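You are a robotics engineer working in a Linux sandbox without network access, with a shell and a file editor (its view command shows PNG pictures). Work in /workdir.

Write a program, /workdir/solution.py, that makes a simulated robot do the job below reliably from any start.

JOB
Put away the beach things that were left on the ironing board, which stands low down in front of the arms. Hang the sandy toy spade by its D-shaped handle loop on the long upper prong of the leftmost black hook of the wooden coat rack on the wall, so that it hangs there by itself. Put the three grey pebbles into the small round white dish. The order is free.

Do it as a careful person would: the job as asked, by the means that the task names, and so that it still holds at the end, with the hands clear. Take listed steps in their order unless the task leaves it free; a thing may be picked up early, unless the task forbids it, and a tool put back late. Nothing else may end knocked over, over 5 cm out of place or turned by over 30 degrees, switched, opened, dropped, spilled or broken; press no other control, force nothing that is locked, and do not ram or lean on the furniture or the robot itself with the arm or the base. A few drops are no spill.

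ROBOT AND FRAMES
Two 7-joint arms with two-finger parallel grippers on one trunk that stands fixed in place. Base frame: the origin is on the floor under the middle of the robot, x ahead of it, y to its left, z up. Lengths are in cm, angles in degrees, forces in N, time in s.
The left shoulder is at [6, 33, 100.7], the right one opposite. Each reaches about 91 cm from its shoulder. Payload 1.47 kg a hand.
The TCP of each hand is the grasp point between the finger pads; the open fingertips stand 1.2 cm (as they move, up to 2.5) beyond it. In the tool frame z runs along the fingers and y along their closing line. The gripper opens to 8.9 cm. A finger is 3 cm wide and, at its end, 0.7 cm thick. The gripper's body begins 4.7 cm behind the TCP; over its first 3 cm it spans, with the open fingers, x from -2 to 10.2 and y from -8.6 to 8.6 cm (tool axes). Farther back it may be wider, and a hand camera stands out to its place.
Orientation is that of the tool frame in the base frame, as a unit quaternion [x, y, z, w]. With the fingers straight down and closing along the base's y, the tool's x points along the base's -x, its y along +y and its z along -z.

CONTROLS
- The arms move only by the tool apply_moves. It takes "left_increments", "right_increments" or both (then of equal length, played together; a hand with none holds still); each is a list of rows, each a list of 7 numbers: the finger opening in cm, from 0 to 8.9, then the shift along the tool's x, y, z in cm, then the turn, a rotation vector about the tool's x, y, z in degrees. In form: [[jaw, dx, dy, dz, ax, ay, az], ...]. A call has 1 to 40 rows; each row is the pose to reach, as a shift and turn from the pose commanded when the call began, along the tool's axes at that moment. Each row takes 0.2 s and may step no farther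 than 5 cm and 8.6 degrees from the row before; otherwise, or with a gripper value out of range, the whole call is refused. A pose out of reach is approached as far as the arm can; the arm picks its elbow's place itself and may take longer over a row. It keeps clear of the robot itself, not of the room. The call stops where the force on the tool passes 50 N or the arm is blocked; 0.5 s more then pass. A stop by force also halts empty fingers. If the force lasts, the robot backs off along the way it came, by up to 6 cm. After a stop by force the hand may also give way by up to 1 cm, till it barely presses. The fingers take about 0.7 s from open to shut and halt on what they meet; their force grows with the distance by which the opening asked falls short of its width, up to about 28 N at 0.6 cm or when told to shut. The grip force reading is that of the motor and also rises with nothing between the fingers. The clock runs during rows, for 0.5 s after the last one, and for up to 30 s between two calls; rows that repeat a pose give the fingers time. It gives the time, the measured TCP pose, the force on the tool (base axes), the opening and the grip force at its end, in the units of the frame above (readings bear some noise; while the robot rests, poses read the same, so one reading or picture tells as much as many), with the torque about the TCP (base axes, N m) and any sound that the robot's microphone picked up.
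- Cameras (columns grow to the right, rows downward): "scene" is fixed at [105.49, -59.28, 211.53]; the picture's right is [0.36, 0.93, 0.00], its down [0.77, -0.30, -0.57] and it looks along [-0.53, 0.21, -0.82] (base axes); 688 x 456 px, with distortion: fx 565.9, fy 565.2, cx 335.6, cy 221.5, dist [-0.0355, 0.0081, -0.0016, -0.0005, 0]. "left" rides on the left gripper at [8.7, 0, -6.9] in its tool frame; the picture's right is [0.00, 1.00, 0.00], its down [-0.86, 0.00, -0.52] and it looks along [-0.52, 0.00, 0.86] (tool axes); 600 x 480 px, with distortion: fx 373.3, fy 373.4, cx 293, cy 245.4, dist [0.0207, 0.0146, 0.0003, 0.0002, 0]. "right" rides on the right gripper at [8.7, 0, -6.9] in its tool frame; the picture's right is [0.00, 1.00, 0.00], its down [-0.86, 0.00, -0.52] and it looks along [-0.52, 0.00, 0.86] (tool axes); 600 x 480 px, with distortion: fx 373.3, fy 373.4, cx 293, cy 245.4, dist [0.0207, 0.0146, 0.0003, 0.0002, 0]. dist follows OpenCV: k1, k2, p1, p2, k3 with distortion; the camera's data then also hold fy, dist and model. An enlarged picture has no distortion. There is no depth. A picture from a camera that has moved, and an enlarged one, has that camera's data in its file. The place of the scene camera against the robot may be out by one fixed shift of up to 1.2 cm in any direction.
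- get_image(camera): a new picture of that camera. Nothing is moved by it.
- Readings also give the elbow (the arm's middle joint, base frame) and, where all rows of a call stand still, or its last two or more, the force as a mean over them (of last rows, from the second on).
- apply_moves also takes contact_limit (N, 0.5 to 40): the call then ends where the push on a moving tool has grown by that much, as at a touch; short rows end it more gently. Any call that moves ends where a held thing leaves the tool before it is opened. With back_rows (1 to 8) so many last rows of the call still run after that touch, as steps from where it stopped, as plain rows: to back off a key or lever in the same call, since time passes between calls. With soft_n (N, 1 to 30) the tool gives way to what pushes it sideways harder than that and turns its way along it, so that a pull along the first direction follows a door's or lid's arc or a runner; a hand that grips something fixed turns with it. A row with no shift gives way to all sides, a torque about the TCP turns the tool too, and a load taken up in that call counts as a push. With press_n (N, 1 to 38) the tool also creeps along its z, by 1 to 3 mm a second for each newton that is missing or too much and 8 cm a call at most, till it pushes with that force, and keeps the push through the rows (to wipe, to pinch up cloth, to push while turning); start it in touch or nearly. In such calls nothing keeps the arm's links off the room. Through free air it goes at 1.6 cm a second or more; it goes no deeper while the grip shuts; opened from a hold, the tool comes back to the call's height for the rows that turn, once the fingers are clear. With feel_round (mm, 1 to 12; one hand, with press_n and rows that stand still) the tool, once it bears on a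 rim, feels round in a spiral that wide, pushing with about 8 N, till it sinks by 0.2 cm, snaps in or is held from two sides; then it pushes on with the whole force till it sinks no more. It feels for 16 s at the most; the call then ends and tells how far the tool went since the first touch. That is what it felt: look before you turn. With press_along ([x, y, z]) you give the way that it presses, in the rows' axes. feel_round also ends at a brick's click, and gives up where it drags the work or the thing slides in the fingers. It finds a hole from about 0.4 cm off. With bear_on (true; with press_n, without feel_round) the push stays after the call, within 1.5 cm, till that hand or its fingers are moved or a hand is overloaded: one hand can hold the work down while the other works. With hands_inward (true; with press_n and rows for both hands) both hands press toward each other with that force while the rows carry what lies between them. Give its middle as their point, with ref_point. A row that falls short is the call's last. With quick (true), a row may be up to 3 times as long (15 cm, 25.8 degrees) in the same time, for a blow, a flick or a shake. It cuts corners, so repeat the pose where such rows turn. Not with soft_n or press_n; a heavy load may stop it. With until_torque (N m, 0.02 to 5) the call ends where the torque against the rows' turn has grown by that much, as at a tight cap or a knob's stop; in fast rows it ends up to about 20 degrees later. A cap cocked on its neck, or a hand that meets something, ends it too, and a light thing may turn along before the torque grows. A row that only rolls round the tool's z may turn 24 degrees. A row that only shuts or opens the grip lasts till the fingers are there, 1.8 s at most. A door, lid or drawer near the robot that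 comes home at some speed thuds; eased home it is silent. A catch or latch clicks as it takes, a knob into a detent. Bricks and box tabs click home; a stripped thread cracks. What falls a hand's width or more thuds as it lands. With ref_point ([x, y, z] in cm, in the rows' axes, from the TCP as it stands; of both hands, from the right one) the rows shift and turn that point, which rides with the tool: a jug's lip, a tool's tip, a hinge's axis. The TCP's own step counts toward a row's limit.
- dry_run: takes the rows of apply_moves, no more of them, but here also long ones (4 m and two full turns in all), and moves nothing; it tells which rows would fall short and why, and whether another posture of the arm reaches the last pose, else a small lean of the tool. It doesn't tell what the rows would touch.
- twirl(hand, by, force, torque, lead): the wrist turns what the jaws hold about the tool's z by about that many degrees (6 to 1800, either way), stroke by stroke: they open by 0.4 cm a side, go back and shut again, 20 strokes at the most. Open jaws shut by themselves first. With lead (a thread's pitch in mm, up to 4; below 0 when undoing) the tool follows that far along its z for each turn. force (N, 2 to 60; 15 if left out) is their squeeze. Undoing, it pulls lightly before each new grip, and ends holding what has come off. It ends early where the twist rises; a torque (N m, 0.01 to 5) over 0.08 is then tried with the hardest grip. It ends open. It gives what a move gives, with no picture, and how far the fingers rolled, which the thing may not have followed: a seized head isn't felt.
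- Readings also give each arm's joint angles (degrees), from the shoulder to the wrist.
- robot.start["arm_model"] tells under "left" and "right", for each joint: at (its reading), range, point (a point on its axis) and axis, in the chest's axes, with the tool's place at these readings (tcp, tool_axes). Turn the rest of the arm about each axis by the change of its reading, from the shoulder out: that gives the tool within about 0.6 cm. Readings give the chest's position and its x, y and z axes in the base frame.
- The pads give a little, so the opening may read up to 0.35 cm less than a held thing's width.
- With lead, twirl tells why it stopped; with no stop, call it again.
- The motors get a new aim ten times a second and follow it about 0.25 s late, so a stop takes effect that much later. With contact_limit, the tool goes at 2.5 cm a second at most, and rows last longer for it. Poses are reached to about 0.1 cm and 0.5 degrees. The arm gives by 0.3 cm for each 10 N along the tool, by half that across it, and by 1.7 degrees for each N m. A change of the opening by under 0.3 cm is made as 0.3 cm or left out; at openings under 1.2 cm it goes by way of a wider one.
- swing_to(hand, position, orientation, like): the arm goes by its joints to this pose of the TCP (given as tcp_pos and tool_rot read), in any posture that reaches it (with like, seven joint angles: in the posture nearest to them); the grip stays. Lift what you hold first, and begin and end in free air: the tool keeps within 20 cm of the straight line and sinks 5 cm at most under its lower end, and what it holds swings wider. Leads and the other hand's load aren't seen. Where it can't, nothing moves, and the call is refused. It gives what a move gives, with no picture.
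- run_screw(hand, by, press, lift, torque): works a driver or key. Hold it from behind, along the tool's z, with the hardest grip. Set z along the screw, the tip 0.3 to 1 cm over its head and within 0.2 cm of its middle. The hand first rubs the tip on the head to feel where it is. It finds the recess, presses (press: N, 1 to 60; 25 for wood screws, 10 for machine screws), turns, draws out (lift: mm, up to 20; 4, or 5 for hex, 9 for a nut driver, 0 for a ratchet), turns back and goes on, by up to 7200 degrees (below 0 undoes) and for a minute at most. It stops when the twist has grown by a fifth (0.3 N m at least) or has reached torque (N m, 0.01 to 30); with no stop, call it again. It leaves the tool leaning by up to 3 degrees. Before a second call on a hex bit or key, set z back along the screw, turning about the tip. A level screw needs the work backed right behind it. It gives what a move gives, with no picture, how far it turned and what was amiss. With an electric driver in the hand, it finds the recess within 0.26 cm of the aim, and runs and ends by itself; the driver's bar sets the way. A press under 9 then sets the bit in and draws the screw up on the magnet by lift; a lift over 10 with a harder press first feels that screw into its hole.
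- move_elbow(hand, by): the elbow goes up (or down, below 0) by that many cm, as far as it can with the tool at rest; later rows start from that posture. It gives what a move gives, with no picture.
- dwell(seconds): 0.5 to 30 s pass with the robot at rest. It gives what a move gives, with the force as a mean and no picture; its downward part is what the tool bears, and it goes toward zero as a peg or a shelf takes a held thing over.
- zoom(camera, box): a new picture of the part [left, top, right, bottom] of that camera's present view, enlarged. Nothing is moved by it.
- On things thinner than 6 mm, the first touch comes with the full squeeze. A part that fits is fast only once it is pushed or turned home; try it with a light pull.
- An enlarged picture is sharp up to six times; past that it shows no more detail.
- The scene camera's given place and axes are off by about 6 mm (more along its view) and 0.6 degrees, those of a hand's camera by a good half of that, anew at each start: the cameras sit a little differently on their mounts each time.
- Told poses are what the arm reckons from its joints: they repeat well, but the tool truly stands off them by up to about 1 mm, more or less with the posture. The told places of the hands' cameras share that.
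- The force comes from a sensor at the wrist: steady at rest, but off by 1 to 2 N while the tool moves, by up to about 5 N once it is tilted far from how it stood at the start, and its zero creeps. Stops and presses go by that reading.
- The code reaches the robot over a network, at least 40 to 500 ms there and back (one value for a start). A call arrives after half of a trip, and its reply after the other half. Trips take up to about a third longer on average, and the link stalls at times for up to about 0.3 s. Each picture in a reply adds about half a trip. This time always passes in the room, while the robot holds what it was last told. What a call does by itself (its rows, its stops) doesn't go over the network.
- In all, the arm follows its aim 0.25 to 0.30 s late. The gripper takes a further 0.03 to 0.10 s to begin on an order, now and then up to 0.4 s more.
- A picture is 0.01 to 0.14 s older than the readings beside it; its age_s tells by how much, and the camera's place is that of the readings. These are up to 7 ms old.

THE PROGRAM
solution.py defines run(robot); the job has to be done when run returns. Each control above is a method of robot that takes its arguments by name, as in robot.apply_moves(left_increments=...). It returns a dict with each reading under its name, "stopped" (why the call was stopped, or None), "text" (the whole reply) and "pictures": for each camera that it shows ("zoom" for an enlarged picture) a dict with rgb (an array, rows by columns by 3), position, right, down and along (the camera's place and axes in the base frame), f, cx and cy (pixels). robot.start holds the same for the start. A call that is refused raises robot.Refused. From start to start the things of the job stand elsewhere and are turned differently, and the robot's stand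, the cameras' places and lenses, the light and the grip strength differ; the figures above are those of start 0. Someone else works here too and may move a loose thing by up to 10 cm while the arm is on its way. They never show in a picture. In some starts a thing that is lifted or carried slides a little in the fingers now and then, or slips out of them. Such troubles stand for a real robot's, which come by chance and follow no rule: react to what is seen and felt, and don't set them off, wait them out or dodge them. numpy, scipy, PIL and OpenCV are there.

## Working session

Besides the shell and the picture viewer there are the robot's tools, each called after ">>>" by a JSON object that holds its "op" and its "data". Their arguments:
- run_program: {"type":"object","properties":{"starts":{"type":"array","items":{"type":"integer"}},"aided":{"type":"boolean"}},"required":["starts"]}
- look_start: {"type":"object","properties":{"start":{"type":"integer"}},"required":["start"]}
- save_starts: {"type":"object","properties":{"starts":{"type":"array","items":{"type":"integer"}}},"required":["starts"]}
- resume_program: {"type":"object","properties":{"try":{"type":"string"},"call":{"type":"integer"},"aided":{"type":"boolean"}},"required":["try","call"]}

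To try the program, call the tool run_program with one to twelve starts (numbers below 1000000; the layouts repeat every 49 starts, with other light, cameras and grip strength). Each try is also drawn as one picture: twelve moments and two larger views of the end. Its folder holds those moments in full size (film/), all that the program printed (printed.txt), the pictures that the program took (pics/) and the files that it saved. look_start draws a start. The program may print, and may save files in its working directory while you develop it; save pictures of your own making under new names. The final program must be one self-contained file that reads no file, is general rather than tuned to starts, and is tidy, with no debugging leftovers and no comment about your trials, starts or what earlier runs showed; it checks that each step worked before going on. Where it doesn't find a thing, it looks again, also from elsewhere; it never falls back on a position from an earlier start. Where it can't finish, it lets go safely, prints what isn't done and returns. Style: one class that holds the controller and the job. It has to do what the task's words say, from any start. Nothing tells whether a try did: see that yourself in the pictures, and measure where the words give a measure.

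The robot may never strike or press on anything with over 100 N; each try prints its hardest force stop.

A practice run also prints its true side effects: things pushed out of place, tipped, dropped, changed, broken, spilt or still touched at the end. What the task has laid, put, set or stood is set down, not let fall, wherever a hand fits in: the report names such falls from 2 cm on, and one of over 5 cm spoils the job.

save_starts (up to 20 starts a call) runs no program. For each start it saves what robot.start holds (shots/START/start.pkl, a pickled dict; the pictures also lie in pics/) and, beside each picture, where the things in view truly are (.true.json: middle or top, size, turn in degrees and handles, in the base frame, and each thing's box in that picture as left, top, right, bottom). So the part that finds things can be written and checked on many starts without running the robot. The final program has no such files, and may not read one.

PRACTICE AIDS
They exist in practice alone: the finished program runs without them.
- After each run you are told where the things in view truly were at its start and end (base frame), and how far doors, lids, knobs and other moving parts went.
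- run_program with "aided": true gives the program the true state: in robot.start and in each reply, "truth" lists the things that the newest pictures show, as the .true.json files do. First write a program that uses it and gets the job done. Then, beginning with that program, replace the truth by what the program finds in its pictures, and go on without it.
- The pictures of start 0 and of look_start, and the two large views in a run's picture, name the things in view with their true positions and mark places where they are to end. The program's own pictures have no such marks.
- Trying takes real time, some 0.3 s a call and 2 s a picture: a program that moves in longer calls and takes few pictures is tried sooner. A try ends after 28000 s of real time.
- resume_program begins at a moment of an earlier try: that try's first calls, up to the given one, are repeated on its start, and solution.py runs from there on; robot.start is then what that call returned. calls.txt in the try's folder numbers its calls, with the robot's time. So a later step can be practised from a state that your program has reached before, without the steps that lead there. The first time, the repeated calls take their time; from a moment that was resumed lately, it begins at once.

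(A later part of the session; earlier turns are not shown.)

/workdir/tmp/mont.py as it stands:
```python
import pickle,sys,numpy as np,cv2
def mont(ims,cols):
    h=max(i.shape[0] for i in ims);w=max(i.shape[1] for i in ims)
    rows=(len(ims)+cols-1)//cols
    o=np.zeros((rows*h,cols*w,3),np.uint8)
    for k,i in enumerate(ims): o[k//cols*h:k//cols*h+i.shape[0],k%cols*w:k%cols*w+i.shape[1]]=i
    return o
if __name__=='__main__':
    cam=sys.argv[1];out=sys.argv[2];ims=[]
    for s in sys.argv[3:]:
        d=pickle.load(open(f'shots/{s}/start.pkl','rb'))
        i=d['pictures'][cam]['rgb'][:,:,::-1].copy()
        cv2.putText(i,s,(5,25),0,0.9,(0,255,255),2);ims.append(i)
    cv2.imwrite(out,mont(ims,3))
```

```bash
cd /workdir; cat > tmp/tab.py <<'E'
import json,os,pickle
for s in sorted(map(int,os.listdir('shots'))):
    th={}
    for c in ['scene','left','right']:
        for t in json.load(open(f'shots/{s}/pics/000_{c}.true.json'))['things']:
            th[(t['name'],tuple(t.get('centre',t.get('top'))))]=t
    o=f'{s:4d} '
    for n in ['sand spade','left coat rack hook','ramekin','beach pebble']:
        for (k,p),t in th.items():
            if k==n: o+=f"{n.split()[-1][:3]}({p[0]:.1f},{p[1]:.1f}"+(f",{p[2]:.1f}" if n in('sand spade','left coat rack hook') else '')+f"|{t['yaw']:.0f}) "
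    d=pickle.load(open(f'shots/{s}/start.pkl','rb'))
    print(o, d['pictures']['right']['rgb'].shape[:2], round(d['pictures']['right']['f']), d['right_tcp_pos'][2])
E
python3 tmp/tab.py
```

```text
   0 spa(55.0,-11.5,88.7|0) hoo(35.0,-69.5,161.8|180) ram(68.6,8.9|93) peb(72.8,-21.9|36) peb(48.0,15.7|-141) peb(64.3,-22.5|-152)  (480, 600) 373 122.98
   1 spa(50.0,-1.5,88.7|0) hoo(30.0,-59.5,161.8|180) ram(69.1,-2.1|17) peb(59.7,-4.7|-143) peb(75.9,16.1|179) peb(74.0,-18.1|-160)  (480, 600) 373 122.95
   2 spa(40.0,-16.5,88.7|0) hoo(20.0,-74.5,161.8|180) ram(53.9,-12.7|16) peb(60.2,-31.0|75) peb(58.2,-3.6|-67) peb(63.6,-20.4|37)  (480, 600) 373 122.95
   3 spa(55.0,-1.5,88.7|0) hoo(35.0,-59.5,161.8|180) ram(66.5,10.0|-80) peb(71.9,-15.5|-154) peb(60.4,32.3|173) peb(65.7,-12.7|-96)  (480, 600) 373 122.94
   4 spa(60.0,-1.5,88.7|0) hoo(40.0,-59.5,161.8|180) ram(72.2,9.2|-83) peb(84.2,-5.0|63) peb(54.5,25.1|82) peb(73.5,-20.0|160)  (480, 600) 373 122.94
   5 spa(55.0,-11.5,88.7|0) hoo(35.0,-69.5,161.8|180) ram(74.3,3.1|38) peb(77.3,-21.8|121) peb(64.3,13.3|-41) peb(63.9,-29.5|-147)  (480, 600) 373 122.99
   6 spa(45.0,-11.5,88.7|0) hoo(25.0,-69.5,161.8|180) ram(69.5,-26.4|-46) peb(54.8,-25.0|-156) peb(70.8,19.4|-72) peb(64.8,-15.9|104)  (480, 600) 373 122.94
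   7 spa(45.0,-11.5,88.7|0) hoo(25.0,-69.5,161.8|180) ram(65.2,-14.9|40) peb(67.2,-1.9|148) peb(56.2,3.9|132) peb(65.8,-28.8|84)  (480, 600) 373 122.95
   8 spa(60.0,-6.5,88.7|0) hoo(40.0,-64.5,161.8|180) ram(82.6,6.7|76) peb(87.1,-8.3|-161) peb(71.9,19.5|-5) peb(83.6,-16.2|-7)  (480, 600) 373 122.92
   9 spa(55.0,-1.5,88.7|0) hoo(35.0,-59.5,161.8|180) ram(76.9,17.8|-161) peb(76.5,3.3|-93) peb(66.9,16.5|-141) peb(70.4,-16.8|-23)  (480, 600) 373 122.92
  10 spa(45.0,-11.5,88.7|0) hoo(25.0,-69.5,161.8|180) ram(60.1,-12.8|-125) peb(67.0,-24.3|-85) peb(68.8,-0.7|179) peb(70.7,-13.8|-9)  (480, 600) 373 122.95
  11 spa(55.0,-1.5,88.7|0) hoo(35.0,-59.5,161.8|180) ram(65.9,22.2|0) peb(74.5,-20.1|-70) peb(54.3,32.6|143) peb(78.0,-11.5|-29)  (480, 600) 373 122.93
  12 spa(60.0,-1.5,88.7|0) hoo(40.0,-59.5,161.8|180) ram(83.2,12.2|-128) peb(74.5,-12.8|-94) peb(57.3,29.1|-164) peb(83.3,-12.4|-177)  (480, 600) 373 122.96
  13 spa(50.0,-6.5,88.7|0) hoo(30.0,-64.5,161.8|180) ram(62.2,-20.3|56) peb(72.0,-8.9|-72) peb(75.6,-0.5|157) peb(74.3,-17.0|133)  (480, 600) 373 122.92
  14 spa(50.0,-16.5,88.7|0) hoo(30.0,-74.5,161.8|180) ram(72.2,-25.0|153) peb(63.4,-14.6|-43) peb(45.7,4.9|98) peb(60.4,-32.0|65)  (480, 600) 373 122.93
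  15 spa(50.0,-6.5,88.7|0) hoo(30.0,-64.5,161.8|180) ram(62.2,8.0|-70) peb(74.5,-16.3|27) peb(75.4,-5.5|-121) peb(65.8,-22.6|-178)  (480, 600) 373 122.95
  16 spa(60.0,-1.5,88.7|0) hoo(40.0,-59.5,161.8|180) ram(80.3,15.8|55) peb(76.2,-10.6|-58) peb(69.5,22.8|-173) peb(82.9,-16.7|-115)  (480, 600) 373 122.95
  17 spa(45.0,-21.5,88.7|0) hoo(25.0,-79.5,161.8|180) ram(61.1,-17.3|11) peb(72.3,-32.2|-102) peb(48.3,11.2|29) peb(63.3,-30.2|174)  (480, 600) 373 122.93
  18 spa(55.0,-1.5,88.7|0) hoo(35.0,-59.5,161.8|180) ram(75.9,10.2|57) peb(64.7,2.8|138) peb(67.6,-13.3|-17) peb(73.5,-20.6|-82)  (480, 600) 373 122.93
  19 spa(60.0,-1.5,88.7|0) hoo(40.0,-59.5,161.8|180) ram(80.7,19.0|-91) peb(72.8,-9.3|-79) peb(85.2,8.2|-99) peb(86.7,-6.5|-148)  (480, 600) 373 122.93
  20 spa(55.0,-1.5,88.7|0) hoo(35.0,-59.5,161.8|180) ram(67.9,15.9|112) peb(80.2,-18.4|135) peb(67.3,33.6|-3) peb(75.9,-8.7|-129)  (480, 600) 373 122.96
  21 spa(45.0,-11.5,88.7|0) hoo(25.0,-69.5,161.8|180) ram(65.4,-24.0|175) peb(54.8,-20.2|-27) peb(60.6,-12.2|168) peb(54.0,-27.4|40)  (480, 600) 373 122.93
  22 spa(40.0,-16.5,88.7|0) hoo(20.0,-74.5,161.8|180) ram(51.4,0.4|-172) peb(61.2,-10.9|122) peb(58.7,-25.0|17) peb(49.2,-29.9|93)  (480, 600) 373 122.92
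  23 spa(50.0,-16.5,88.7|0) hoo(30.0,-74.5,161.8|180) ram(67.4,4.4|150) peb(73.1,-23.5|-52) peb(46.1,12.6|98) peb(69.2,-32.0|120)  (480, 600) 373 122.94
  24 spa(50.0,-16.5,88.7|0) hoo(30.0,-74.5,161.8|180) ram(62.0,-0.5|-167) peb(73.9,-33.3|-160) peb(61.8,20.1|124) peb(62.1,-15.0|-109)  (480, 600) 373 122.94
  25 spa(60.0,-6.5,88.7|0) hoo(40.0,-64.5,161.8|180) ram(78.4,-6.5|-114) peb(68.9,-17.5|-132) peb(69.2,15.0|-166) peb(75.2,-23.9|96)  (480, 600) 373 122.96
  26 spa(55.0,-1.5,88.7|0) hoo(35.0,-59.5,161.8|180) ram(74.5,21.8|150) peb(75.0,6.0|49) peb(64.3,17.3|-101) peb(76.9,-9.8|-112)  (480, 600) 373 122.93
  27 spa(60.0,-1.5,88.7|0) hoo(40.0,-59.5,161.8|180) ram(81.1,10.3|-25) peb(82.8,-13.0|179) peb(74.4,31.5|133) peb(71.2,-18.7|164)  (480, 600) 373 122.93
  28 spa(55.0,-6.5,88.7|0) hoo(35.0,-64.5,161.8|180) ram(80.1,-4.8|-158) peb(64.1,-18.5|-124) peb(81.3,11.1|-92) peb(81.8,-19.1|22)  (480, 600) 373 122.91
  29 spa(60.0,-1.5,88.7|0) hoo(40.0,-59.5,161.8|180) ram(81.6,8.9|-167) peb(86.2,-10.8|63) peb(78.5,23.7|-115) peb(84.7,-21.0|-85)  (480, 600) 373 122.96
  30 spa(55.0,-1.5,88.7|0) hoo(35.0,-59.5,161.8|180) ram(77.2,3.7|57) peb(66.1,-5.8|-38) peb(73.8,25.1|9) peb(74.9,-16.6|86)  (480, 600) 373 122.97
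  31 spa(55.0,-1.5,88.7|0) hoo(35.0,-59.5,161.8|180) ram(72.0,-7.4|129) peb(77.5,-17.3|150) peb(74.3,14.3|-140) peb(70.0,-18.8|-21)  (480, 600) 373 122.92
  32 spa(60.0,-1.5,88.7|0) hoo(40.0,-59.5,161.8|180) ram(73.6,4.0|-90) peb(84.3,-7.6|-84) peb(80.3,20.8|8) peb(80.8,-17.4|-79)  (480, 600) 373 122.96
  33 spa(40.0,-16.5,88.7|0) hoo(20.0,-74.5,161.8|180) ram(53.5,-12.1|-175) peb(65.6,-11.1|-25) peb(59.4,9.1|-177) peb(63.6,-25.8|-28)  (480, 600) 373 122.97
  34 spa(60.0,-1.5,88.7|0) hoo(40.0,-59.5,161.8|180) ram(79.9,3.6|-7) peb(69.1,-19.7|87) peb(80.4,-8.4|-43) peb(73.6,-5.8|-171)  (480, 600) 373 122.94
  35 spa(50.0,-1.5,88.7|0) hoo(30.0,-59.5,161.8|180) ram(66.3,-4.1|92) peb(75.7,-10.2|18) peb(64.0,7.5|91) peb(75.4,-19.7|69)  (480, 600) 373 122.94
  36 spa(50.0,-6.5,88.7|0) hoo(30.0,-64.5,161.8|180) ram(72.3,-7.8|106) peb(42.7,-23.0|-94) peb(77.3,14.5|-116) peb(66.1,-18.4|141)  (480, 600) 373 122.93
  37 spa(55.0,-1.5,88.7|0) hoo(35.0,-59.5,161.8|180) ram(73.1,21.0|-13) peb(75.3,-9.3|88) peb(75.4,0.7|-68) peb(63.2,-21.1|3)  (480, 600) 373 122.87
  38 spa(55.0,-1.5,88.7|0) hoo(35.0,-59.5,161.8|180) ram(76.3,18.8|-54) peb(68.6,2.0|179) peb(76.9,-8.4|-139) peb(63.2,-11.5|0)  (480, 600) 373 122.93
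  39 spa(55.0,-1.5,88.7|0) hoo(35.0,-59.5,161.8|180) ram(74.1,21.8|-72) peb(74.5,0.1|89) peb(80.3,-1.9|-134) peb(70.0,-21.0|-114)  (480, 600) 373 122.96
  40 spa(55.0,-1.5,88.7|0) hoo(35.0,-59.5,161.8|180) ram(67.8,19.8|167) peb(64.4,-14.4|20) peb(73.4,4.3|-86) peb(75.0,-5.0|-158)  (480, 600) 373 122.96
  41 spa(50.0,-6.5,88.7|0) hoo(30.0,-64.5,161.8|180) ram(65.9,-7.7|15) peb(57.3,6.5|-88) peb(58.5,19.9|-47) peb(61.0,-20.3|144)  (480, 600) 373 122.95
  42 spa(60.0,-1.5,88.7|0) hoo(40.0,-59.5,161.8|180) ram(77.1,0.6|-77) peb(76.9,-12.8|47) peb(78.5,13.3|-148) peb(70.0,-19.2|-115)  (480, 600) 373 122.95
  43 spa(50.0,-6.5,88.7|0) hoo(30.0,-64.5,161.8|180) ram(73.3,-23.0|11) peb(76.9,-12.1|12) peb(71.3,5.9|163) peb(62.5,-21.9|-178)  (480, 600) 373 122.94
  44 spa(55.0,-1.5,88.7|0) hoo(35.0,-59.5,161.8|180) ram(69.6,-8.8|-14) peb(79.0,-11.0|78) peb(58.0,20.1|-58) peb(78.1,-20.3|-97)  (480, 600) 373 122.98
  45 spa(50.0,-6.5,88.7|0) hoo(30.0,-64.5,161.8|180) ram(71.9,-12.9|178) peb(66.6,1.2|-46) peb(61.4,28.6|-152) peb(66.1,-24.6|114)  (480, 600) 373 122.95
  46 spa(50.0,-16.5,88.7|0) hoo(30.0,-74.5,161.8|180) ram(63.1,-24.9|-72) peb(69.3,-34.2|66) peb(49.6,13.2|-142) peb(73.5,-18.3|148)  (480, 600) 373 122.96
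  47 spa(55.0,-6.5,88.7|0) hoo(35.0,-64.5,161.8|180) ram(79.6,-6.1|-155) peb(64.6,-15.4|138) peb(60.3,23.0|-136) peb(75.7,-17.0|95)  (480, 600) 373 122.95
  48 spa(55.0,-1.5,88.7|0) hoo(35.0,-59.5,161.8|180) ram(69.5,-0.2|82) peb(66.9,10.7|-131) peb(71.7,26.2|-171) peb(74.9,-14.8|-54)  (480, 600) 373 122.95
  49 spa(55.0,-11.5,88.7|0) hoo(35.0,-69.5,161.8|180) ram(68.6,8.9|93) peb(72.8,-21.9|36) peb(48.0,15.7|-141) peb(64.3,-22.5|-152)  (480, 600) 373 122.94
  50 spa(50.0,-1.5,88.7|0) hoo(30.0,-59.5,161.8|180) ram(69.1,-2.1|17) peb(59.7,-4.7|-143) peb(75.9,16.1|179) peb(74.0,-18.1|-160)  (480, 600) 373 122.92
  51 spa(40.0,-16.5,88.7|0) hoo(20.0,-74.5,161.8|180) ram(53.9,-12.7|16) peb(60.2,-31.0|75) peb(58.2,-3.6|-67) peb(63.6,-20.4|37)  (480, 600) 373 122.95
  98 spa(55.0,-11.5,88.7|0) hoo(35.0,-69.5,161.8|180) ram(68.6,8.9|93) peb(72.8,-21.9|36) peb(48.0,15.7|-141) peb(64.3,-22.5|-152)  (480, 600) 373 122.96
  99 spa(50.0,-1.5,88.7|0) hoo(30.0,-59.5,161.8|180) ram(69.1,-2.1|17) peb(59.7,-4.7|-143) peb(75.9,16.1|179) peb(74.0,-18.1|-160)  (480, 600) 373 122.91
 100 spa(40.0,-16.5,88.7|0) hoo(20.0,-74.5,161.8|180) ram(53.9,-12.7|16) peb(60.2,-31.0|75) peb(58.2,-3.6|-67) peb(63.6,-20.4|37)  (480, 600) 373 122.95
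1000 spa(55.0,-1.5,88.7|0) hoo(35.0,-59.5,161.8|180) ram(67.9,15.9|112) peb(80.2,-18.4|135) peb(67.3,33.6|-3) peb(75.9,-8.7|-129)  (480, 600) 373 122.96
1001 spa(45.0,-11.5,88.7|0) hoo(25.0,-69.5,161.8|180) ram(65.4,-24.0|175) peb(54.8,-20.2|-27) peb(60.6,-12.2|168) peb(54.0,-27.4|40)  (480, 600) 373 122.93
1002 spa(40.0,-16.5,88.7|0) hoo(20.0,-74.5,161.8|180) ram(51.4,0.4|-172) peb(61.2,-10.9|122) peb(58.7,-25.0|17) peb(49.2,-29.9|93)  (480, 600) 373 122.94
```

```bash
cd /workdir; cat > tmp/kin.py <<'E'
import numpy as np, pickle
from scipy.spatial.transform import Rotation as Rot
from scipy.optimize import least_squares
S=pickle.load(open('/workdir/shots/0/start.pkl','rb'))
CH=np.array([0,0,100.7])
def rod(a,t):
    K=np.array([[0,-a[2],a[1]],[a[2],0,-a[0]],[-a[1],a[0],0]])
    return np.eye(3)+np.sin(t)*K+(1-np.cos(t))*K@K
def fk(h,q):
    m=S['arm_model'][h]; R=np.eye(3); t=np.zeros(3); pts=[];ax=[]
    for i in range(7):
        a=np.array(m['axis'][i]);a/=np.linalg.norm(a);p=np.array(m['point'][i])
        pts.append(R@p+t+CH);ax.append(R@a)
        Ri=rod(a,np.radians(q[i]-m['at'][i])); t=t+R@(p-Ri@p); R=R@Ri
    return R@np.array(m['tcp'])+t+CH, R@np.array(m['tool_axes']).T, np.array(pts), np.array(ax)
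def ik(h,p,R,q0,w=0.003):
    lo,hi=np.array(S['arm_model'][h]['range']).T
    def r(q):
        P,RR,_,_=fk(h,q)
        return np.r_[P-p,Rot.from_matrix(RR@R.T).as_rotvec()*30,(q-q0)*w]
    s=least_squares(r,np.clip(q0,lo+3,hi-3),bounds=(lo+2,hi-2))
    return s.x,np.linalg.norm(s.fun[:6])
def frame(z,x):
    z=np.array(z,float);z/=np.linalg.norm(z);x=np.array(x,float);x-=z*(x@z);x/=np.linalg.norm(x)
    return np.c_[x,np.cross(z,x),z]
if __name__=='__main__':
    np.set_printoptions(precision=1,suppress=True,linewidth=160)
    q0=np.array(S['right_joint angles'])
    print(fk('right',np.zeros(7)));print(fk('left',np.zeros(7)))
    for hx,hy in [(35,-69.5),(40,-59.5),(30,-59.5),(20,-74.5),(25,-79.5)]:
      for up in (1,-1):
        q=q0.copy();print('hook',hx,hy,'cam up',up)
        R0=frame((0,0,-1),(0,-up,0)); p0=np.array([hx+20,hy+52,89.])
        for t in np.linspace(0,1,6):
            Rm=Rot.from_euler('z',t*90*up,degrees=True).as_matrix()@fk('right',q0)[1]
            q,e=ik('right',(1-t)*fk('right',q0)[0]+t*p0,Rm,q)
        print(q,round(e,2),fk('right',q)[2][3])
        for t in np.linspace(0,1,11)[1:]:
            Rm=Rot.from_euler('x',-t*90,degrees=True).as_matrix()@R0
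            q,e=ik('right',(1-t)*p0+t*np.array([hx,hy+5,150]),Rm,q)
            if round(t*10)%5==0: print(q,round(e,2),fk('right',q)[2][[2,3,4]].ravel())
E
python3 tmp/kin.py
```

```text
(array([ -4.1, -33. , 188.9]), array([[-1.,  0.,  0.],
       [-0., -1.,  0.],
       [ 0.,  0.,  1.]]), array([[  6. , -33. , 100.7],
       [  6. , -33. , 100.7],
       [  6. , -33. , 130. ],
       [ 11.2, -33. , 130. ],
       [  3.5, -33. , 164.3],
       [  3.5, -33. , 164.3],
       [ -4.1, -33. , 174. ]]), array([[ 0.,  0.,  1.],
       [-0.,  1.,  0.],
       [ 0.,  0.,  1.],
       [-0.,  1.,  0.],
       [ 0.,  0.,  1.],
       [-0.,  1., -0.],
       [ 0.,  0.,  1.]]))
(array([ -4.1,  33. , 188.9]), array([[-1.,  0.,  0.],
       [-0., -1.,  0.],
       [ 0.,  0.,  1.]]), array([[  6. ,  33. , 100.7],
       [  6. ,  33. , 100.7],
       [  6. ,  33. , 130. ],
       [ 11.3,  33. , 130. ],
       [  3.5,  33. , 164.3],
       [  3.5,  33. , 164.3],
       [ -4.1,  33. , 174. ]]), array([[ 0.,  0., -1.],
       [ 0.,  1.,  0.],
       [-0., -0., -1.],
       [-0.,  1., -0.],
       [-0., -0., -1.],
       [-0.,  1., -0.],
       [-0., -0., -1.]]))
hook 35 -69.5 cam up 1
[ 142.9 -100.8  -62.2  118.3  -90.   123.  -173. ] 13.27 [ 32.1 -47.   97.6]
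[ 143.7  -75.2  -39.    99.1  -51.7  176.  -173. ] 11.14 [ 28.8 -49.8 108.2  30.  -46.5 112.1  39.2 -25.9 139. ]
[ 108.9  -50.3  -39.3  118.2  -33.6  176.  -173. ] 40.18 [ 13.3 -54.3 119.4  15.6 -50.8 122.5  28.2 -21.2 136.7]
hook 35 -69.5 cam up -1
[ 49.9  15.8 -34.6 113.4  10.9  54.1 -80.1] 0.0 [ 16.1 -25.6 127.7]
[ 49.3 -15.3 -27.8 102.7 -50.  106.2 -74.4] 0.0 [  1.  -38.9 129.    5.7 -37.1 130.2  37.7 -25.  138.4]
[  34.4  -30.5  -26.6   96.8 -106.2   95.7 -110.6] 0.0 [ -6.3 -41.4 125.9  -1.6 -41.1 128.3  27.9 -39.8 147.3]
hook 40 -59.5 cam up 1
[ 150.6  -85.4  -76.1  106.8  -90.   101.9 -173. ] 13.48 [ 33.9 -42.9 104.3]
[ 158.6  -73.7  -43.7   88.5  -62.4  176.  -173. ] 11.97 [ 32.2 -43.2 108.9  32.5 -39.5 112.5  42.4 -18.1 138.6]
[ 119.6  -45.6  -46.7  110.6  -35.9  176.  -173. ] 36.88 [ 16.3 -51.2 121.2  18.4 -47.1 123.8  30.5 -17.1 137.5]
hook 40 -59.5 cam up -1
[ 49.9  32.1 -31.2  90.7  18.   62.4 -75.7] 0.0 [ 20.6 -19.9 123.1]
[ 65.7   4.2 -42.2  85.1 -40.1 107.7 -74.1] 0.0 [  6.9 -31.1 129.9  11.7 -29.  129.6  42.7 -15.  138.4]
[  55.7  -21.9  -31.    90.5 -109.1  111.7 -109.6] 0.0 [ -0.2 -42.  127.9   4.4 -40.1 129.6  32.8 -29.8 147.5]
hook 30 -59.5 cam up 1
[ 152.2  -99.1  -64.2  115.6  -90.   118.8 -173. ] 8.01 [ 34.1 -42.5  98.3]
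[ 154.7  -69.   -42.6   91.9  -52.5  176.  -173. ] 3.94 [ 30.7 -44.7 111.2  31.  -40.9 114.8  38.4 -18.5 140.8]
[ 111.7  -44.5  -34.9  115.4  -23.8  176.  -173. ] 33.45 [ 13.6 -52.1 121.6  15.3 -48.1 124.6  24.1 -17.2 138.8]
hook 30 -59.5 cam up -1
[ 54.7  13.6 -26.1 114.8   7.3  53.4 -65. ] 0.0 [ 14.5 -25.  128.1]
[ 55.4 -14.7 -18.4 101.7 -43.8 117.2 -63.2] 0.0 [  1.8 -39.1 129.    5.9 -36.1 130.3  33.2 -16.  139.4]
[  40.   -36.1  -12.2  104.1 -108.3  115.3 -113.6] 0.0 [ -7.2 -44.1 124.4  -3.3 -42.3 127.4  23.  -29.8 147. ]
hook 20 -74.5 cam up 1
[ 136.2 -114.   -51.4  136.7  -77.9  137.9 -173. ] 6.37 [ 29.1 -49.5  91.8]
[ 126.2  -73.5  -28.9  111.4  -32.1  176.  -173. ] 3.81 [ 22.6 -55.7 109.   23.8 -53.1 113.4  29.3 -32.2 141.1]
[  98.1  -54.   -20.   126.7  -13.6  176.  -173. ] 39.83 [  9.4 -56.5 117.9  10.7 -53.3 121.9  17.5 -22.8 137.9]
hook 20 -74.5 cam up -1
[ 42.3 -17.3 -24.8 146.5  -9.5  49.7 -65.2] 0.0 [  4.4 -37.4 130.1]
[ 26.5 -43.4  -6.4 125.4 -49.1 110.5 -80.3] 0.0 [-12.  -42.  122.   -8.4 -40.8 125.6  22.5 -29.5 137.9]
[  18.1  -51.7  -19.7  108.9 -106.    87.  -120. ] 0.0 [-15.9 -40.1 118.9 -12.4 -40.9 122.7  13.4 -44.8 146.2]
hook 25 -79.5 cam up 1
[ 138.3 -114.   -46.4  129.9  -78.2  145.1 -173. ] 10.73 [ 29.6 -49.   92.1]
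[ 125.8  -77.4  -30.1  111.4  -36.2  176.  -173. ] 9.88 [ 22.7 -56.2 107.1  24.3 -53.8 111.5  31.6 -34.1 139.7]
[  98.4  -56.   -27.5  126.5  -24.1  176.  -173. ] 43.99 [  9.5 -57.  117.1  11.5 -54.1 121.   22.2 -24.5 136.6]
hook 25 -79.5 cam up -1
[ 44.1 -10.1 -35.5 139.4  -7.9  49.3 -75.6] 0.0 [  7.4 -35.9 130.3]
[ 25.7 -36.9 -15.5 121.3 -54.1 102.  -84.3] 0.0 [ -9.8 -40.6 124.1  -5.6 -40.1 127.2  27.4 -34.1 137.5]
[  17.   -41.   -29.1  101.  -104.3   76.7 -115.5] 0.0 [-12.4 -38.6 122.8  -8.3 -40.1 125.8  18.1 -49.8 146.7]
```

```bash
cd /workdir; cat > tmp/base.py <<'E'
import numpy as np, cv2
from scipy.spatial.transform import Rotation as Rot
from scipy.optimize import least_squares
np.set_printoptions(precision=2,suppress=True,linewidth=160)
def rod(a,t):
    K=np.array([[0,-a[2],a[1]],[a[2],0,-a[0]],[-a[1],a[0],0]])
    return np.eye(3)+np.sin(t)*K+(1-np.cos(t))*K@K
def frame(z,x):
    z=np.array(z,float);z/=np.linalg.norm(z);x=np.array(x,float);x-=z*(x@z);x/=np.linalg.norm(x)
    return np.c_[x,np.cross(z,x),z]
class B:
    def __init__(s,robot):
        s.r=robot;s.st=robot.start;s.model=robot.start.get('arm_model');s.CH=np.array([0,0,100.7])
    def fk(s,h,q):
        m=s.model[h]; R=np.eye(3); t=np.zeros(3); pts=[]
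        for i in range(7):
            a=np.array(m['axis'][i]);a/=np.linalg.norm(a);p=np.array(m['point'][i])
            pts.append(R@p+t+s.CH)
            Ri=rod(a,np.radians(q[i]-m['at'][i])); t=t+R@(p-Ri@p); R=R@Ri
        return R@np.array(m['tcp'])+t+s.CH, R@np.array(m['tool_axes']).T, np.array(pts)
    def ik(s,h,p,R,q0,w=0.003):
        lo,hi=np.array(s.model[h]['range']).T;q0=np.array(q0,float)
        def r(q):
            P,RR,_=s.fk(h,q)
            return np.r_[P-p,Rot.from_matrix(RR@R.T).as_rotvec()*30,(q-q0)*w]
        o=least_squares(r,np.clip(q0,lo+3,hi-3),bounds=(lo+2,hi-2))
        return o.x,np.linalg.norm(o.fun[:6])
    def pose(s,h): return np.array(s.st[h+'_tcp_pos']),Rot.from_quat(s.st[h+'_tool_rot']).as_matrix()
    def log(s,tag,h):
        r=s.st
        print(tag,r['time_s'],r['stopped'],'p',r[h+'_tcp_pos'],'q',r[h+'_joint angles'],'elb',r[h+'_elbow'],'F',r[h+'_force'],'M',r[h+'_moment'],'w',r[h+'_width'],r[h+'_grip_force'])
    def swing(s,h,p,R,like):
        q,e=s.ik(h,np.array(p,float),R,like);print('ik',q,e)
        s.st=s.r.swing_to(hand=h,position=[float(v) for v in p],orientation=Rot.from_matrix(R).as_quat().tolist(),like=q.tolist());s.log('swing',h)
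    def move(s,h,p,R=None,jaw=8.9,step=3,**kw):
        p0,R0=s.pose(h);R=R0 if R is None else R
        d=R0.T@(np.array(p,float)-p0);rv=np.degrees(Rot.from_matrix(R0.T@R).as_rotvec())
        n=int(max(1,np.ceil(np.linalg.norm(d)/step),np.ceil(np.linalg.norm(rv)/7)))
        rows=[[jaw,*(d*k/n),*(rv*k/n)] for k in range(1,n+1)]
        s.st=s.r.apply_moves(**{h+'_increments':np.array(rows).tolist()},**kw);s.log('move',h)
    def look(s,c,eye,at,xhint):
        a=np.array(at,float)-eye;a/=np.linalg.norm(a)
        up=np.array(xhint,float);up-=a*(a@up);up/=np.linalg.norm(up)
        t=np.radians(31.3);z=a*np.cos(t)+up*np.sin(t);x=up*np.cos(t)-a*np.sin(t)
        R=frame(z,x);return np.array(eye,float)-R@[8.7,0,-6.9],R
E
cat tmp/base.py > solution.py; cat >> solution.py <<'E'
def run(robot):
    b=B(robot)
    print(list(robot.start['pictures']))
    H=np.array([35,-69.5,161.8])
    p,R=b.look('right',H+[0,38,-4],H,[0,0,1])
    b.swing('right',p,R,[34,-30,-26,97,-106,95,70]);print(b.st['text'])
    r=robot.get_image(camera='right');print(r.keys(),r['text'])
    r=robot.zoom(camera='right',box=[220,180,370,310]);print(r['text'],{k:v for k,v in r['pictures']['zoom'].items() if k!='rgb'},r['pictures']['zoom']['rgb'].shape)
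    p,R=b.look('right',H+[22,22,-4],H,[0,0,1])
    b.move('right',p,R);print(b.st['text'],list(b.st['pictures']))
    robot.zoom(camera='right',box=[193,165,393,345])
    p,R=b.look('right',H+[30,12,-4],H,[0,0,1])
    b.move('right',p,R)
    robot.zoom(camera='right',box=[193,165,393,345])
    D=np.array([68.6,8.9,90])
    p,R=b.look('left',D+[-5,2,24],D,[-1,0,0])
    b.move('left',p,R)
    robot.zoom(camera='left',box=[193,165,393,345])
    p,R=b.look('left',D+[-16,6,18],D,[-1,0.4,0])
    b.move('left',p,R)
    robot.zoom(camera='left',box=[193,165,393,345])
    D=np.array([55,-11.5,88.7])
    p,R=b.look('left',D+[-5,2,35],D,[-1,0,0])
    b.move('left',p,R)
    D=np.array([48,15.7,88.8])
    p,R=b.look('left',D+[-14,0,14],D,[-1,0,0])
    b.move('left',p,R)
    robot.zoom(camera='left',box=[233,195,353,295])
E
```

```text
(no output)
```

>>> {"op": "run_program", "data": {"starts": [0], "aided": true}}

```text
start 0: the program crashed; ended at 0 s after 1 calls; force stops 0; side effects: none; picture: runs/005_start0/film.png
truly, at the start (base frame, cm): sand spade middle [55.0, -11.5, 88.7], turned 0.0 degrees; left coat rack hook top [35.0, -69.5, 161.8], turned 180.0 degrees; beach pebble middle [72.8, -21.9, 88.8], turned 36.0 degrees; ramekin middle [68.6, 8.9, 90.0], turned 93.0 degrees; beach pebble middle [48.0, 15.7, 88.8], turned -141.0 degrees; beach pebble middle [64.3, -22.5, 88.8], turned -152.0 degrees; right key safe code wheel middle [48.6, -68.3, 128.5], turned to 0.0 degrees (shut 0.0, open 324.0); key safe door middle [53.0, -68.4, 120.2], turned to -0.0 degrees (shut 0.0, open 95.0); middle key safe code wheel middle [53.0, -68.3, 128.5], turned to 0.0 degrees (shut 0.0, open 324.0); left key safe code wheel middle [57.4, -68.3,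 128.5], turned to 0.0 degrees (shut 0.0, open 324.0)
truly, at the end (base frame, cm): sand spade middle [55.0, -11.5, 88.7], turned 0.0 degrees; left coat rack hook top [35.0, -69.5, 161.8], turned 180.0 degrees; beach pebble middle [72.8, -21.9, 88.8], turned 36.0 degrees; ramekin middle [68.6, 8.9, 90.0], turned 93.0 degrees; beach pebble middle [48.0, 15.7, 88.8], turned -141.0 degrees; beach pebble middle [64.3, -22.5, 88.8], turned -152.0 degrees; right key safe code wheel middle [48.6, -68.3, 128.5], turned to 0.0 degrees (shut 0.0, open 324.0); key safe door middle [53.0, -68.4, 120.2], turned to -0.0 degrees (shut 0.0, open 95.0); middle key safe code wheel middle [53.0, -68.3, 128.5], turned to 0.0 degrees (shut 0.0, open 324.0); left key safe code wheel middle [57.4, -68.3, 128.5], turned to 0.0 degrees (shut 0.0, open 324.0)
truly, parts that move: right key safe code wheel turns from 0 (shut) to 324 (open) degrees: 0 at the start, 0 to 0 on the way, 0 at the end; key safe door turns from 0 (shut) to 95 (open) degrees: -0 at the start, -0 to -0 on the way, -0 at the end; middle key safe code wheel turns from 0 (shut) to 324 (open) degrees: 0 at the start, 0 to 0 on the way, 0 at the end; left key safe code wheel turns from 0 (shut) to 324 (open) degrees: 0 at the start, 0 to 0 on the way, 0 at the end
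['scene', 'right', 'left']
ik [  30.07  -30.47   -4.73  117.33 -133.47  108.31   71.18] 0.0008334471895773324
Traceback (most recent call last):
  File "solution.py", line 51, in run
    b.swing('right',p,R,[34,-30,-26,97,-106,95,70]);print(b.st['text'])
    ~~~~~~~^^^^^^^^^^^^^^^^^^^^^^^^^^^^^^^^^^^^^^^^
  File "solution.py", line 34, in swing
    s.st=s.r.swing_to(hand=h,position=[float(v) for v in p],orientation=Rot.from_matrix(R).as_quat().tolist(),like=q.tolist());s.log('swing',h)
         ~~~~~~~~~~~~^^^^^^^^^^^^^^^^^^^^^^^^^^^^^^^^^^^^^^^^^^^^^^^^^^^^^^^^^^^^^^^^^^^^^^^^^^^^^^^^^^^^^^^^^^^^^^^^^^^^^^^^^
Refused: it found no way there; nothing moved
```

```bash
cd /workdir; cat >> tmp/base.py <<'E'
    def roll(s,h,by,jaw=8.9):
        n=int(np.ceil(abs(by)/20))
        s.st=s.r.apply_moves(**{h+'_increments':[[jaw,0,0,0,0,0,by*k/n] for k in range(1,n+1)]});s.log('roll',h)
E
python3 - <<'E'
s=open('/workdir/solution.py').read()
s=s[s.index('def run'):]
s=s.replace("    b.swing('right',p,R,[34,-30,-26,97,-106,95,70]);print(b.st['text'])\n","    b.roll('right',270);b.move('right',p,R)\n")
open('/workdir/solution.py','w').write(open('/workdir/tmp/base.py').read()+s)
E
```

```text
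(no output)
```

>>> {"op": "run_program", "data": {"starts": [0], "aided": true}}

```text
start 0: the program ran to its end; ended at 22 s after 15 calls; force stops 0; side effects: none; picture: runs/006_start0/film.png
truly, at the start (base frame, cm): sand spade middle [55.0, -11.5, 88.7], turned 0.0 degrees; left coat rack hook top [35.0, -69.5, 161.8], turned 180.0 degrees; beach pebble middle [72.8, -21.9, 88.8], turned 36.0 degrees; ramekin middle [68.6, 8.9, 90.0], turned 93.0 degrees; beach pebble middle [48.0, 15.7, 88.8], turned -141.0 degrees; beach pebble middle [64.3, -22.5, 88.8], turned -152.0 degrees; right key safe code wheel middle [48.6, -68.3, 128.5], turned to 0.0 degrees (shut 0.0, open 324.0); key safe door middle [53.0, -68.4, 120.2], turned to -0.0 degrees (shut 0.0, open 95.0); middle key safe code wheel middle [53.0, -68.3, 128.5], turned to 0.0 degrees (shut 0.0, open 324.0); left key safe code wheel middle [57.4, -68.3, 128.5], turned to 0.0 degrees (shut 0.0, open 324.0)
truly, at the end (base frame, cm): sand spade middle [55.0, -11.5, 88.7], turned 0.0 degrees; left coat rack hook top [35.0, -69.5, 161.8], turned 180.0 degrees; beach pebble middle [72.8, -21.9, 88.8], turned 36.0 degrees; ramekin middle [68.6, 8.9, 90.0], turned 93.0 degrees; beach pebble middle [48.0, 15.7, 88.8], turned -141.0 degrees; beach pebble middle [64.3, -22.5, 88.8], turned -152.0 degrees; middle key safe code wheel middle [53.0, -68.3, 128.5], turned to 0.0 degrees (shut 0.0, open 324.0); right key safe code wheel middle [48.6, -68.3, 128.5], turned to 0.0 degrees (shut 0.0, open 324.0); left key safe code wheel middle [57.4, -68.3, 128.5], turned to 0.0 degrees (shut 0.0, open 324.0); fuse box oven breaker middle [81.0, -65.7, 142.9], turned to 28.0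 degrees (shut -28.0, open 28.0); ironing board middle [65.0, -7.0, 43.9], turned -90.0 degrees; key safe door middle [53.0, -68.4, 120.2], turned to -0.0 degrees (shut 0.0, open 95.0); first aid box middle [24.1, -60.9, 185.0], turned 178.0 degrees; fuse box cover middle [90.0, -63.6, 140.7], turned to -0.0 degrees (shut 0.0, open 100.0)
truly, parts that move: right key safe code wheel turns from 0 (shut) to 324 (open) degrees: 0 at the start, 0 to 0 on the way, 0 at the end; key safe door turns from 0 (shut) to 95 (open) degrees: -0 at the start, -0 to -0 on the way, -0 at the end; middle key safe code wheel turns from 0 (shut) to 324 (open) degrees: 0 at the start, 0 to 0 on the way, 0 at the end; left key safe code wheel turns from 0 (shut) to 324 (open) degrees: 0 at the start, 0 to 0 on the way, 0 at the end; fuse box oven breaker turns from -28 (shut) to 28 (open) degrees: 28 at the start, 28 to 28 on the way, 28 at the end; fuse box cover turns from 0 (shut) to 100 (open) degrees: -0 at the start, -0 to -0 on the way, -0 at the end
['scene', 'right', 'left']
roll 3.4 None p [32.8, -33.08, 122.95] q [-17.7, -31.1, 9.7, 100.2, 5.2, 110.6, 83.0] elb [-3.88, -28.91, 128.48] F [0.1, 0.0, 0.1] M [0.0, 0.0, 0.0] w 8.88 0.1
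move 7.9 None p [34.86, -42.09, 155.12] q [-28.8, -37.9, 28.7, 114.5, -109.3, 82.2, 84.3] elb [-5.38, -23.9, 126.62] F [-1.5, -1.1, 2.2] M [0.1, 0.27, 0.1] w 8.88 0.0
dict_keys(['stopped', 'text', 'taken', 'truth', 'pictures']) taken
3.68 times; it has an f, cx and cy of its own {'position': array([ 34.97, -31.36, 157.8 ]), 'right': array([-1., -0., -0.]), 'down': array([ 0.  , -0.11, -0.99]), 'along': array([ 0.  , -0.99,  0.11]), 'f': 1375.1, 'cx': 292.6, 'cy': 240.8, 'age_s': 0.036} (479, 600, 3)
move 11.0 None p [49.37, -55.13, 155.33] q [-27.0, 29.9, 35.7, 56.5, -159.6, 118.5, 50.1] elb [23.7, -38.59, 123.99] F [-1.8, -1.5, 5.1] M [0.21, -0.11, -0.02] w 8.88 0.1
time_s: 11.0
left_tcp_pos: [32.69, 33.01, 122.97]
left_tool_rot: [0.0, 1.0, -0.001, 0.001]
left_force: [-0.1, -0.1, 0.1]
left_moment: [0.03, -0.02, 0.0]
left_width: 8.88
left_grip_force: 0.1
left_joint angles: [87.0, -51.3, -32.6, 97.0, -31.0, 125.1, -133.8]
left_elbow: [7.81, 53.21, 122.49]
right_tcp_pos: [49.37, -55.13, 155.33]
right_tool_rot: [0.168, -0.4, 0.348, 0.831]
right_force: [-1.8, -1.5, 5.1]
right_moment: [0.21, -0.11, -0.02]
right_width: 8.88
right_grip_force: 0.1
right_joint angles: [-27.0, 29.9, 35.7, 56.5, -159.6, 118.5, 50.1]
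right_elbow: [23.7, -38.59, 123.99]
right joints allow a turn about the tool's z of: [130.0, -230.0]
chest position: [0.03, -0.01, 100.71]
chest axes: [[1.0, 0.0, 0.0], [0.0, 1.0, 0.0], [0.0, 0.0, 1.0]] []
move 12.6 None p [50.9, -56.77, 155.22] q [-15.2, 50.3, 29.1, 19.5, -169.4, 106.4, 42.2] elb [31.31, -37.2, 115.9] F [-2.0, -1.6, 5.4] M [0.18, -0.16, -0.04] w 8.88 0.1
move 16.2 None p [60.16, 15.95, 109.08] q [173.9, -54.4, -101.5, 32.4, -48.4, 124.0, -145.5] elb [30.92, 30.49, 116.89] F [-0.1, 0.1, 0.0] M [0.0, -0.01, 0.0] w 8.88 0.2
move 18.0 None p [61.84, 11.3, 103.1] q [143.6, -53.7, -85.3, 87.8, -61.5, 85.7, -147.6] elb [27.91, 42.62, 118.4] F [-0.1, -0.1, 0.3] M [0.02, -0.01, 0.0] w 8.88 0.1
move 19.7 None p [59.31, 2.98, 107.37] q [175.6, -55.4, -92.5, 51.1, -57.9, 109.0, -142.1] elb [30.6, 29.6, 117.11] F [0.3, -0.2, 0.2] M [0.03, 0.05, 0.01] w 8.88 0.1
move 22.1 None p [43.99, 15.69, 98.11] q [112.4, -60.9, -61.5, 132.2, -63.1, 84.6, -107.1] elb [19.6, 53.79, 117.1] F [0.1, -0.4, 0.3] M [0.06, 0.02, 0.01] w 8.88 0.0
```

```bash
cd /workdir; ls runs/006_start0 runs/006_start0/*/; cat runs/006_start0/calls.txt | cut -c1-150; cat > tmp/m.py <<'E'
import sys,cv2,numpy as np
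sys.path.insert(0,'/workdir/tmp')
from mont import mont
out=sys.argv[1];cols=int(sys.argv[2]);sc=float(sys.argv[3]);ims=[]
for f in sys.argv[4:]:
    i=cv2.imread(f)
    if sc!=1:i=cv2.resize(i,None,fx=sc,fy=sc,interpolation=cv2.INTER_AREA)
    t=f.split('/');cv2.putText(i,(t[-3][-9:]+' ' if len(t)>2 else '')+t[-1][:-4],(3,14),0,0.45,(0,255,255),1);ims.append(i)
cv2.imwrite(out,mont(ims,cols))
E
python3 tmp/m.py tmp/a.png 3 1 $(ls runs/006_start0/pics/*.png | grep -v /000_)
```

```text
runs/006_start0:
calls.txt
film
film.png
pics
printed.txt
solution.py

runs/006_start0/film/:
00_0s.png
01_0s.png
02_8s.png
03_8s.png
04_8s.png
05_16s.png
06_16s.png
07_22s.png
08_22s.png
09_22s.png
10_22s.png
11_22s.png

runs/006_start0/pics/:
000_left.json
000_left.png
000_right.json
000_right.png
000_scene.json
000_scene.png
004_right.json
004_right.png
005_zoom.json
005_zoom.png
007_zoom.json
007_zoom.png
009_zoom.json
009_zoom.png
012_zoom.json
012_zoom.png
014_zoom.json
014_zoom.png
018_zoom.json
018_zoom.png
1 3.4 s apply_moves
2 7.9 s apply_moves
3 8.0 s get_image
4 8.1 s zoom
5 11.0 s apply_moves
6 11.1 s zoom
7 12.6 s apply_moves
8 12.7 s zoom
9 16.2 s apply_moves
10 16.3 s zoom
11 18.0 s apply_moves
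12 18.1 s zoom
13 19.7 s apply_moves
14 22.1 s apply_moves
15 22.2 s zoom
```

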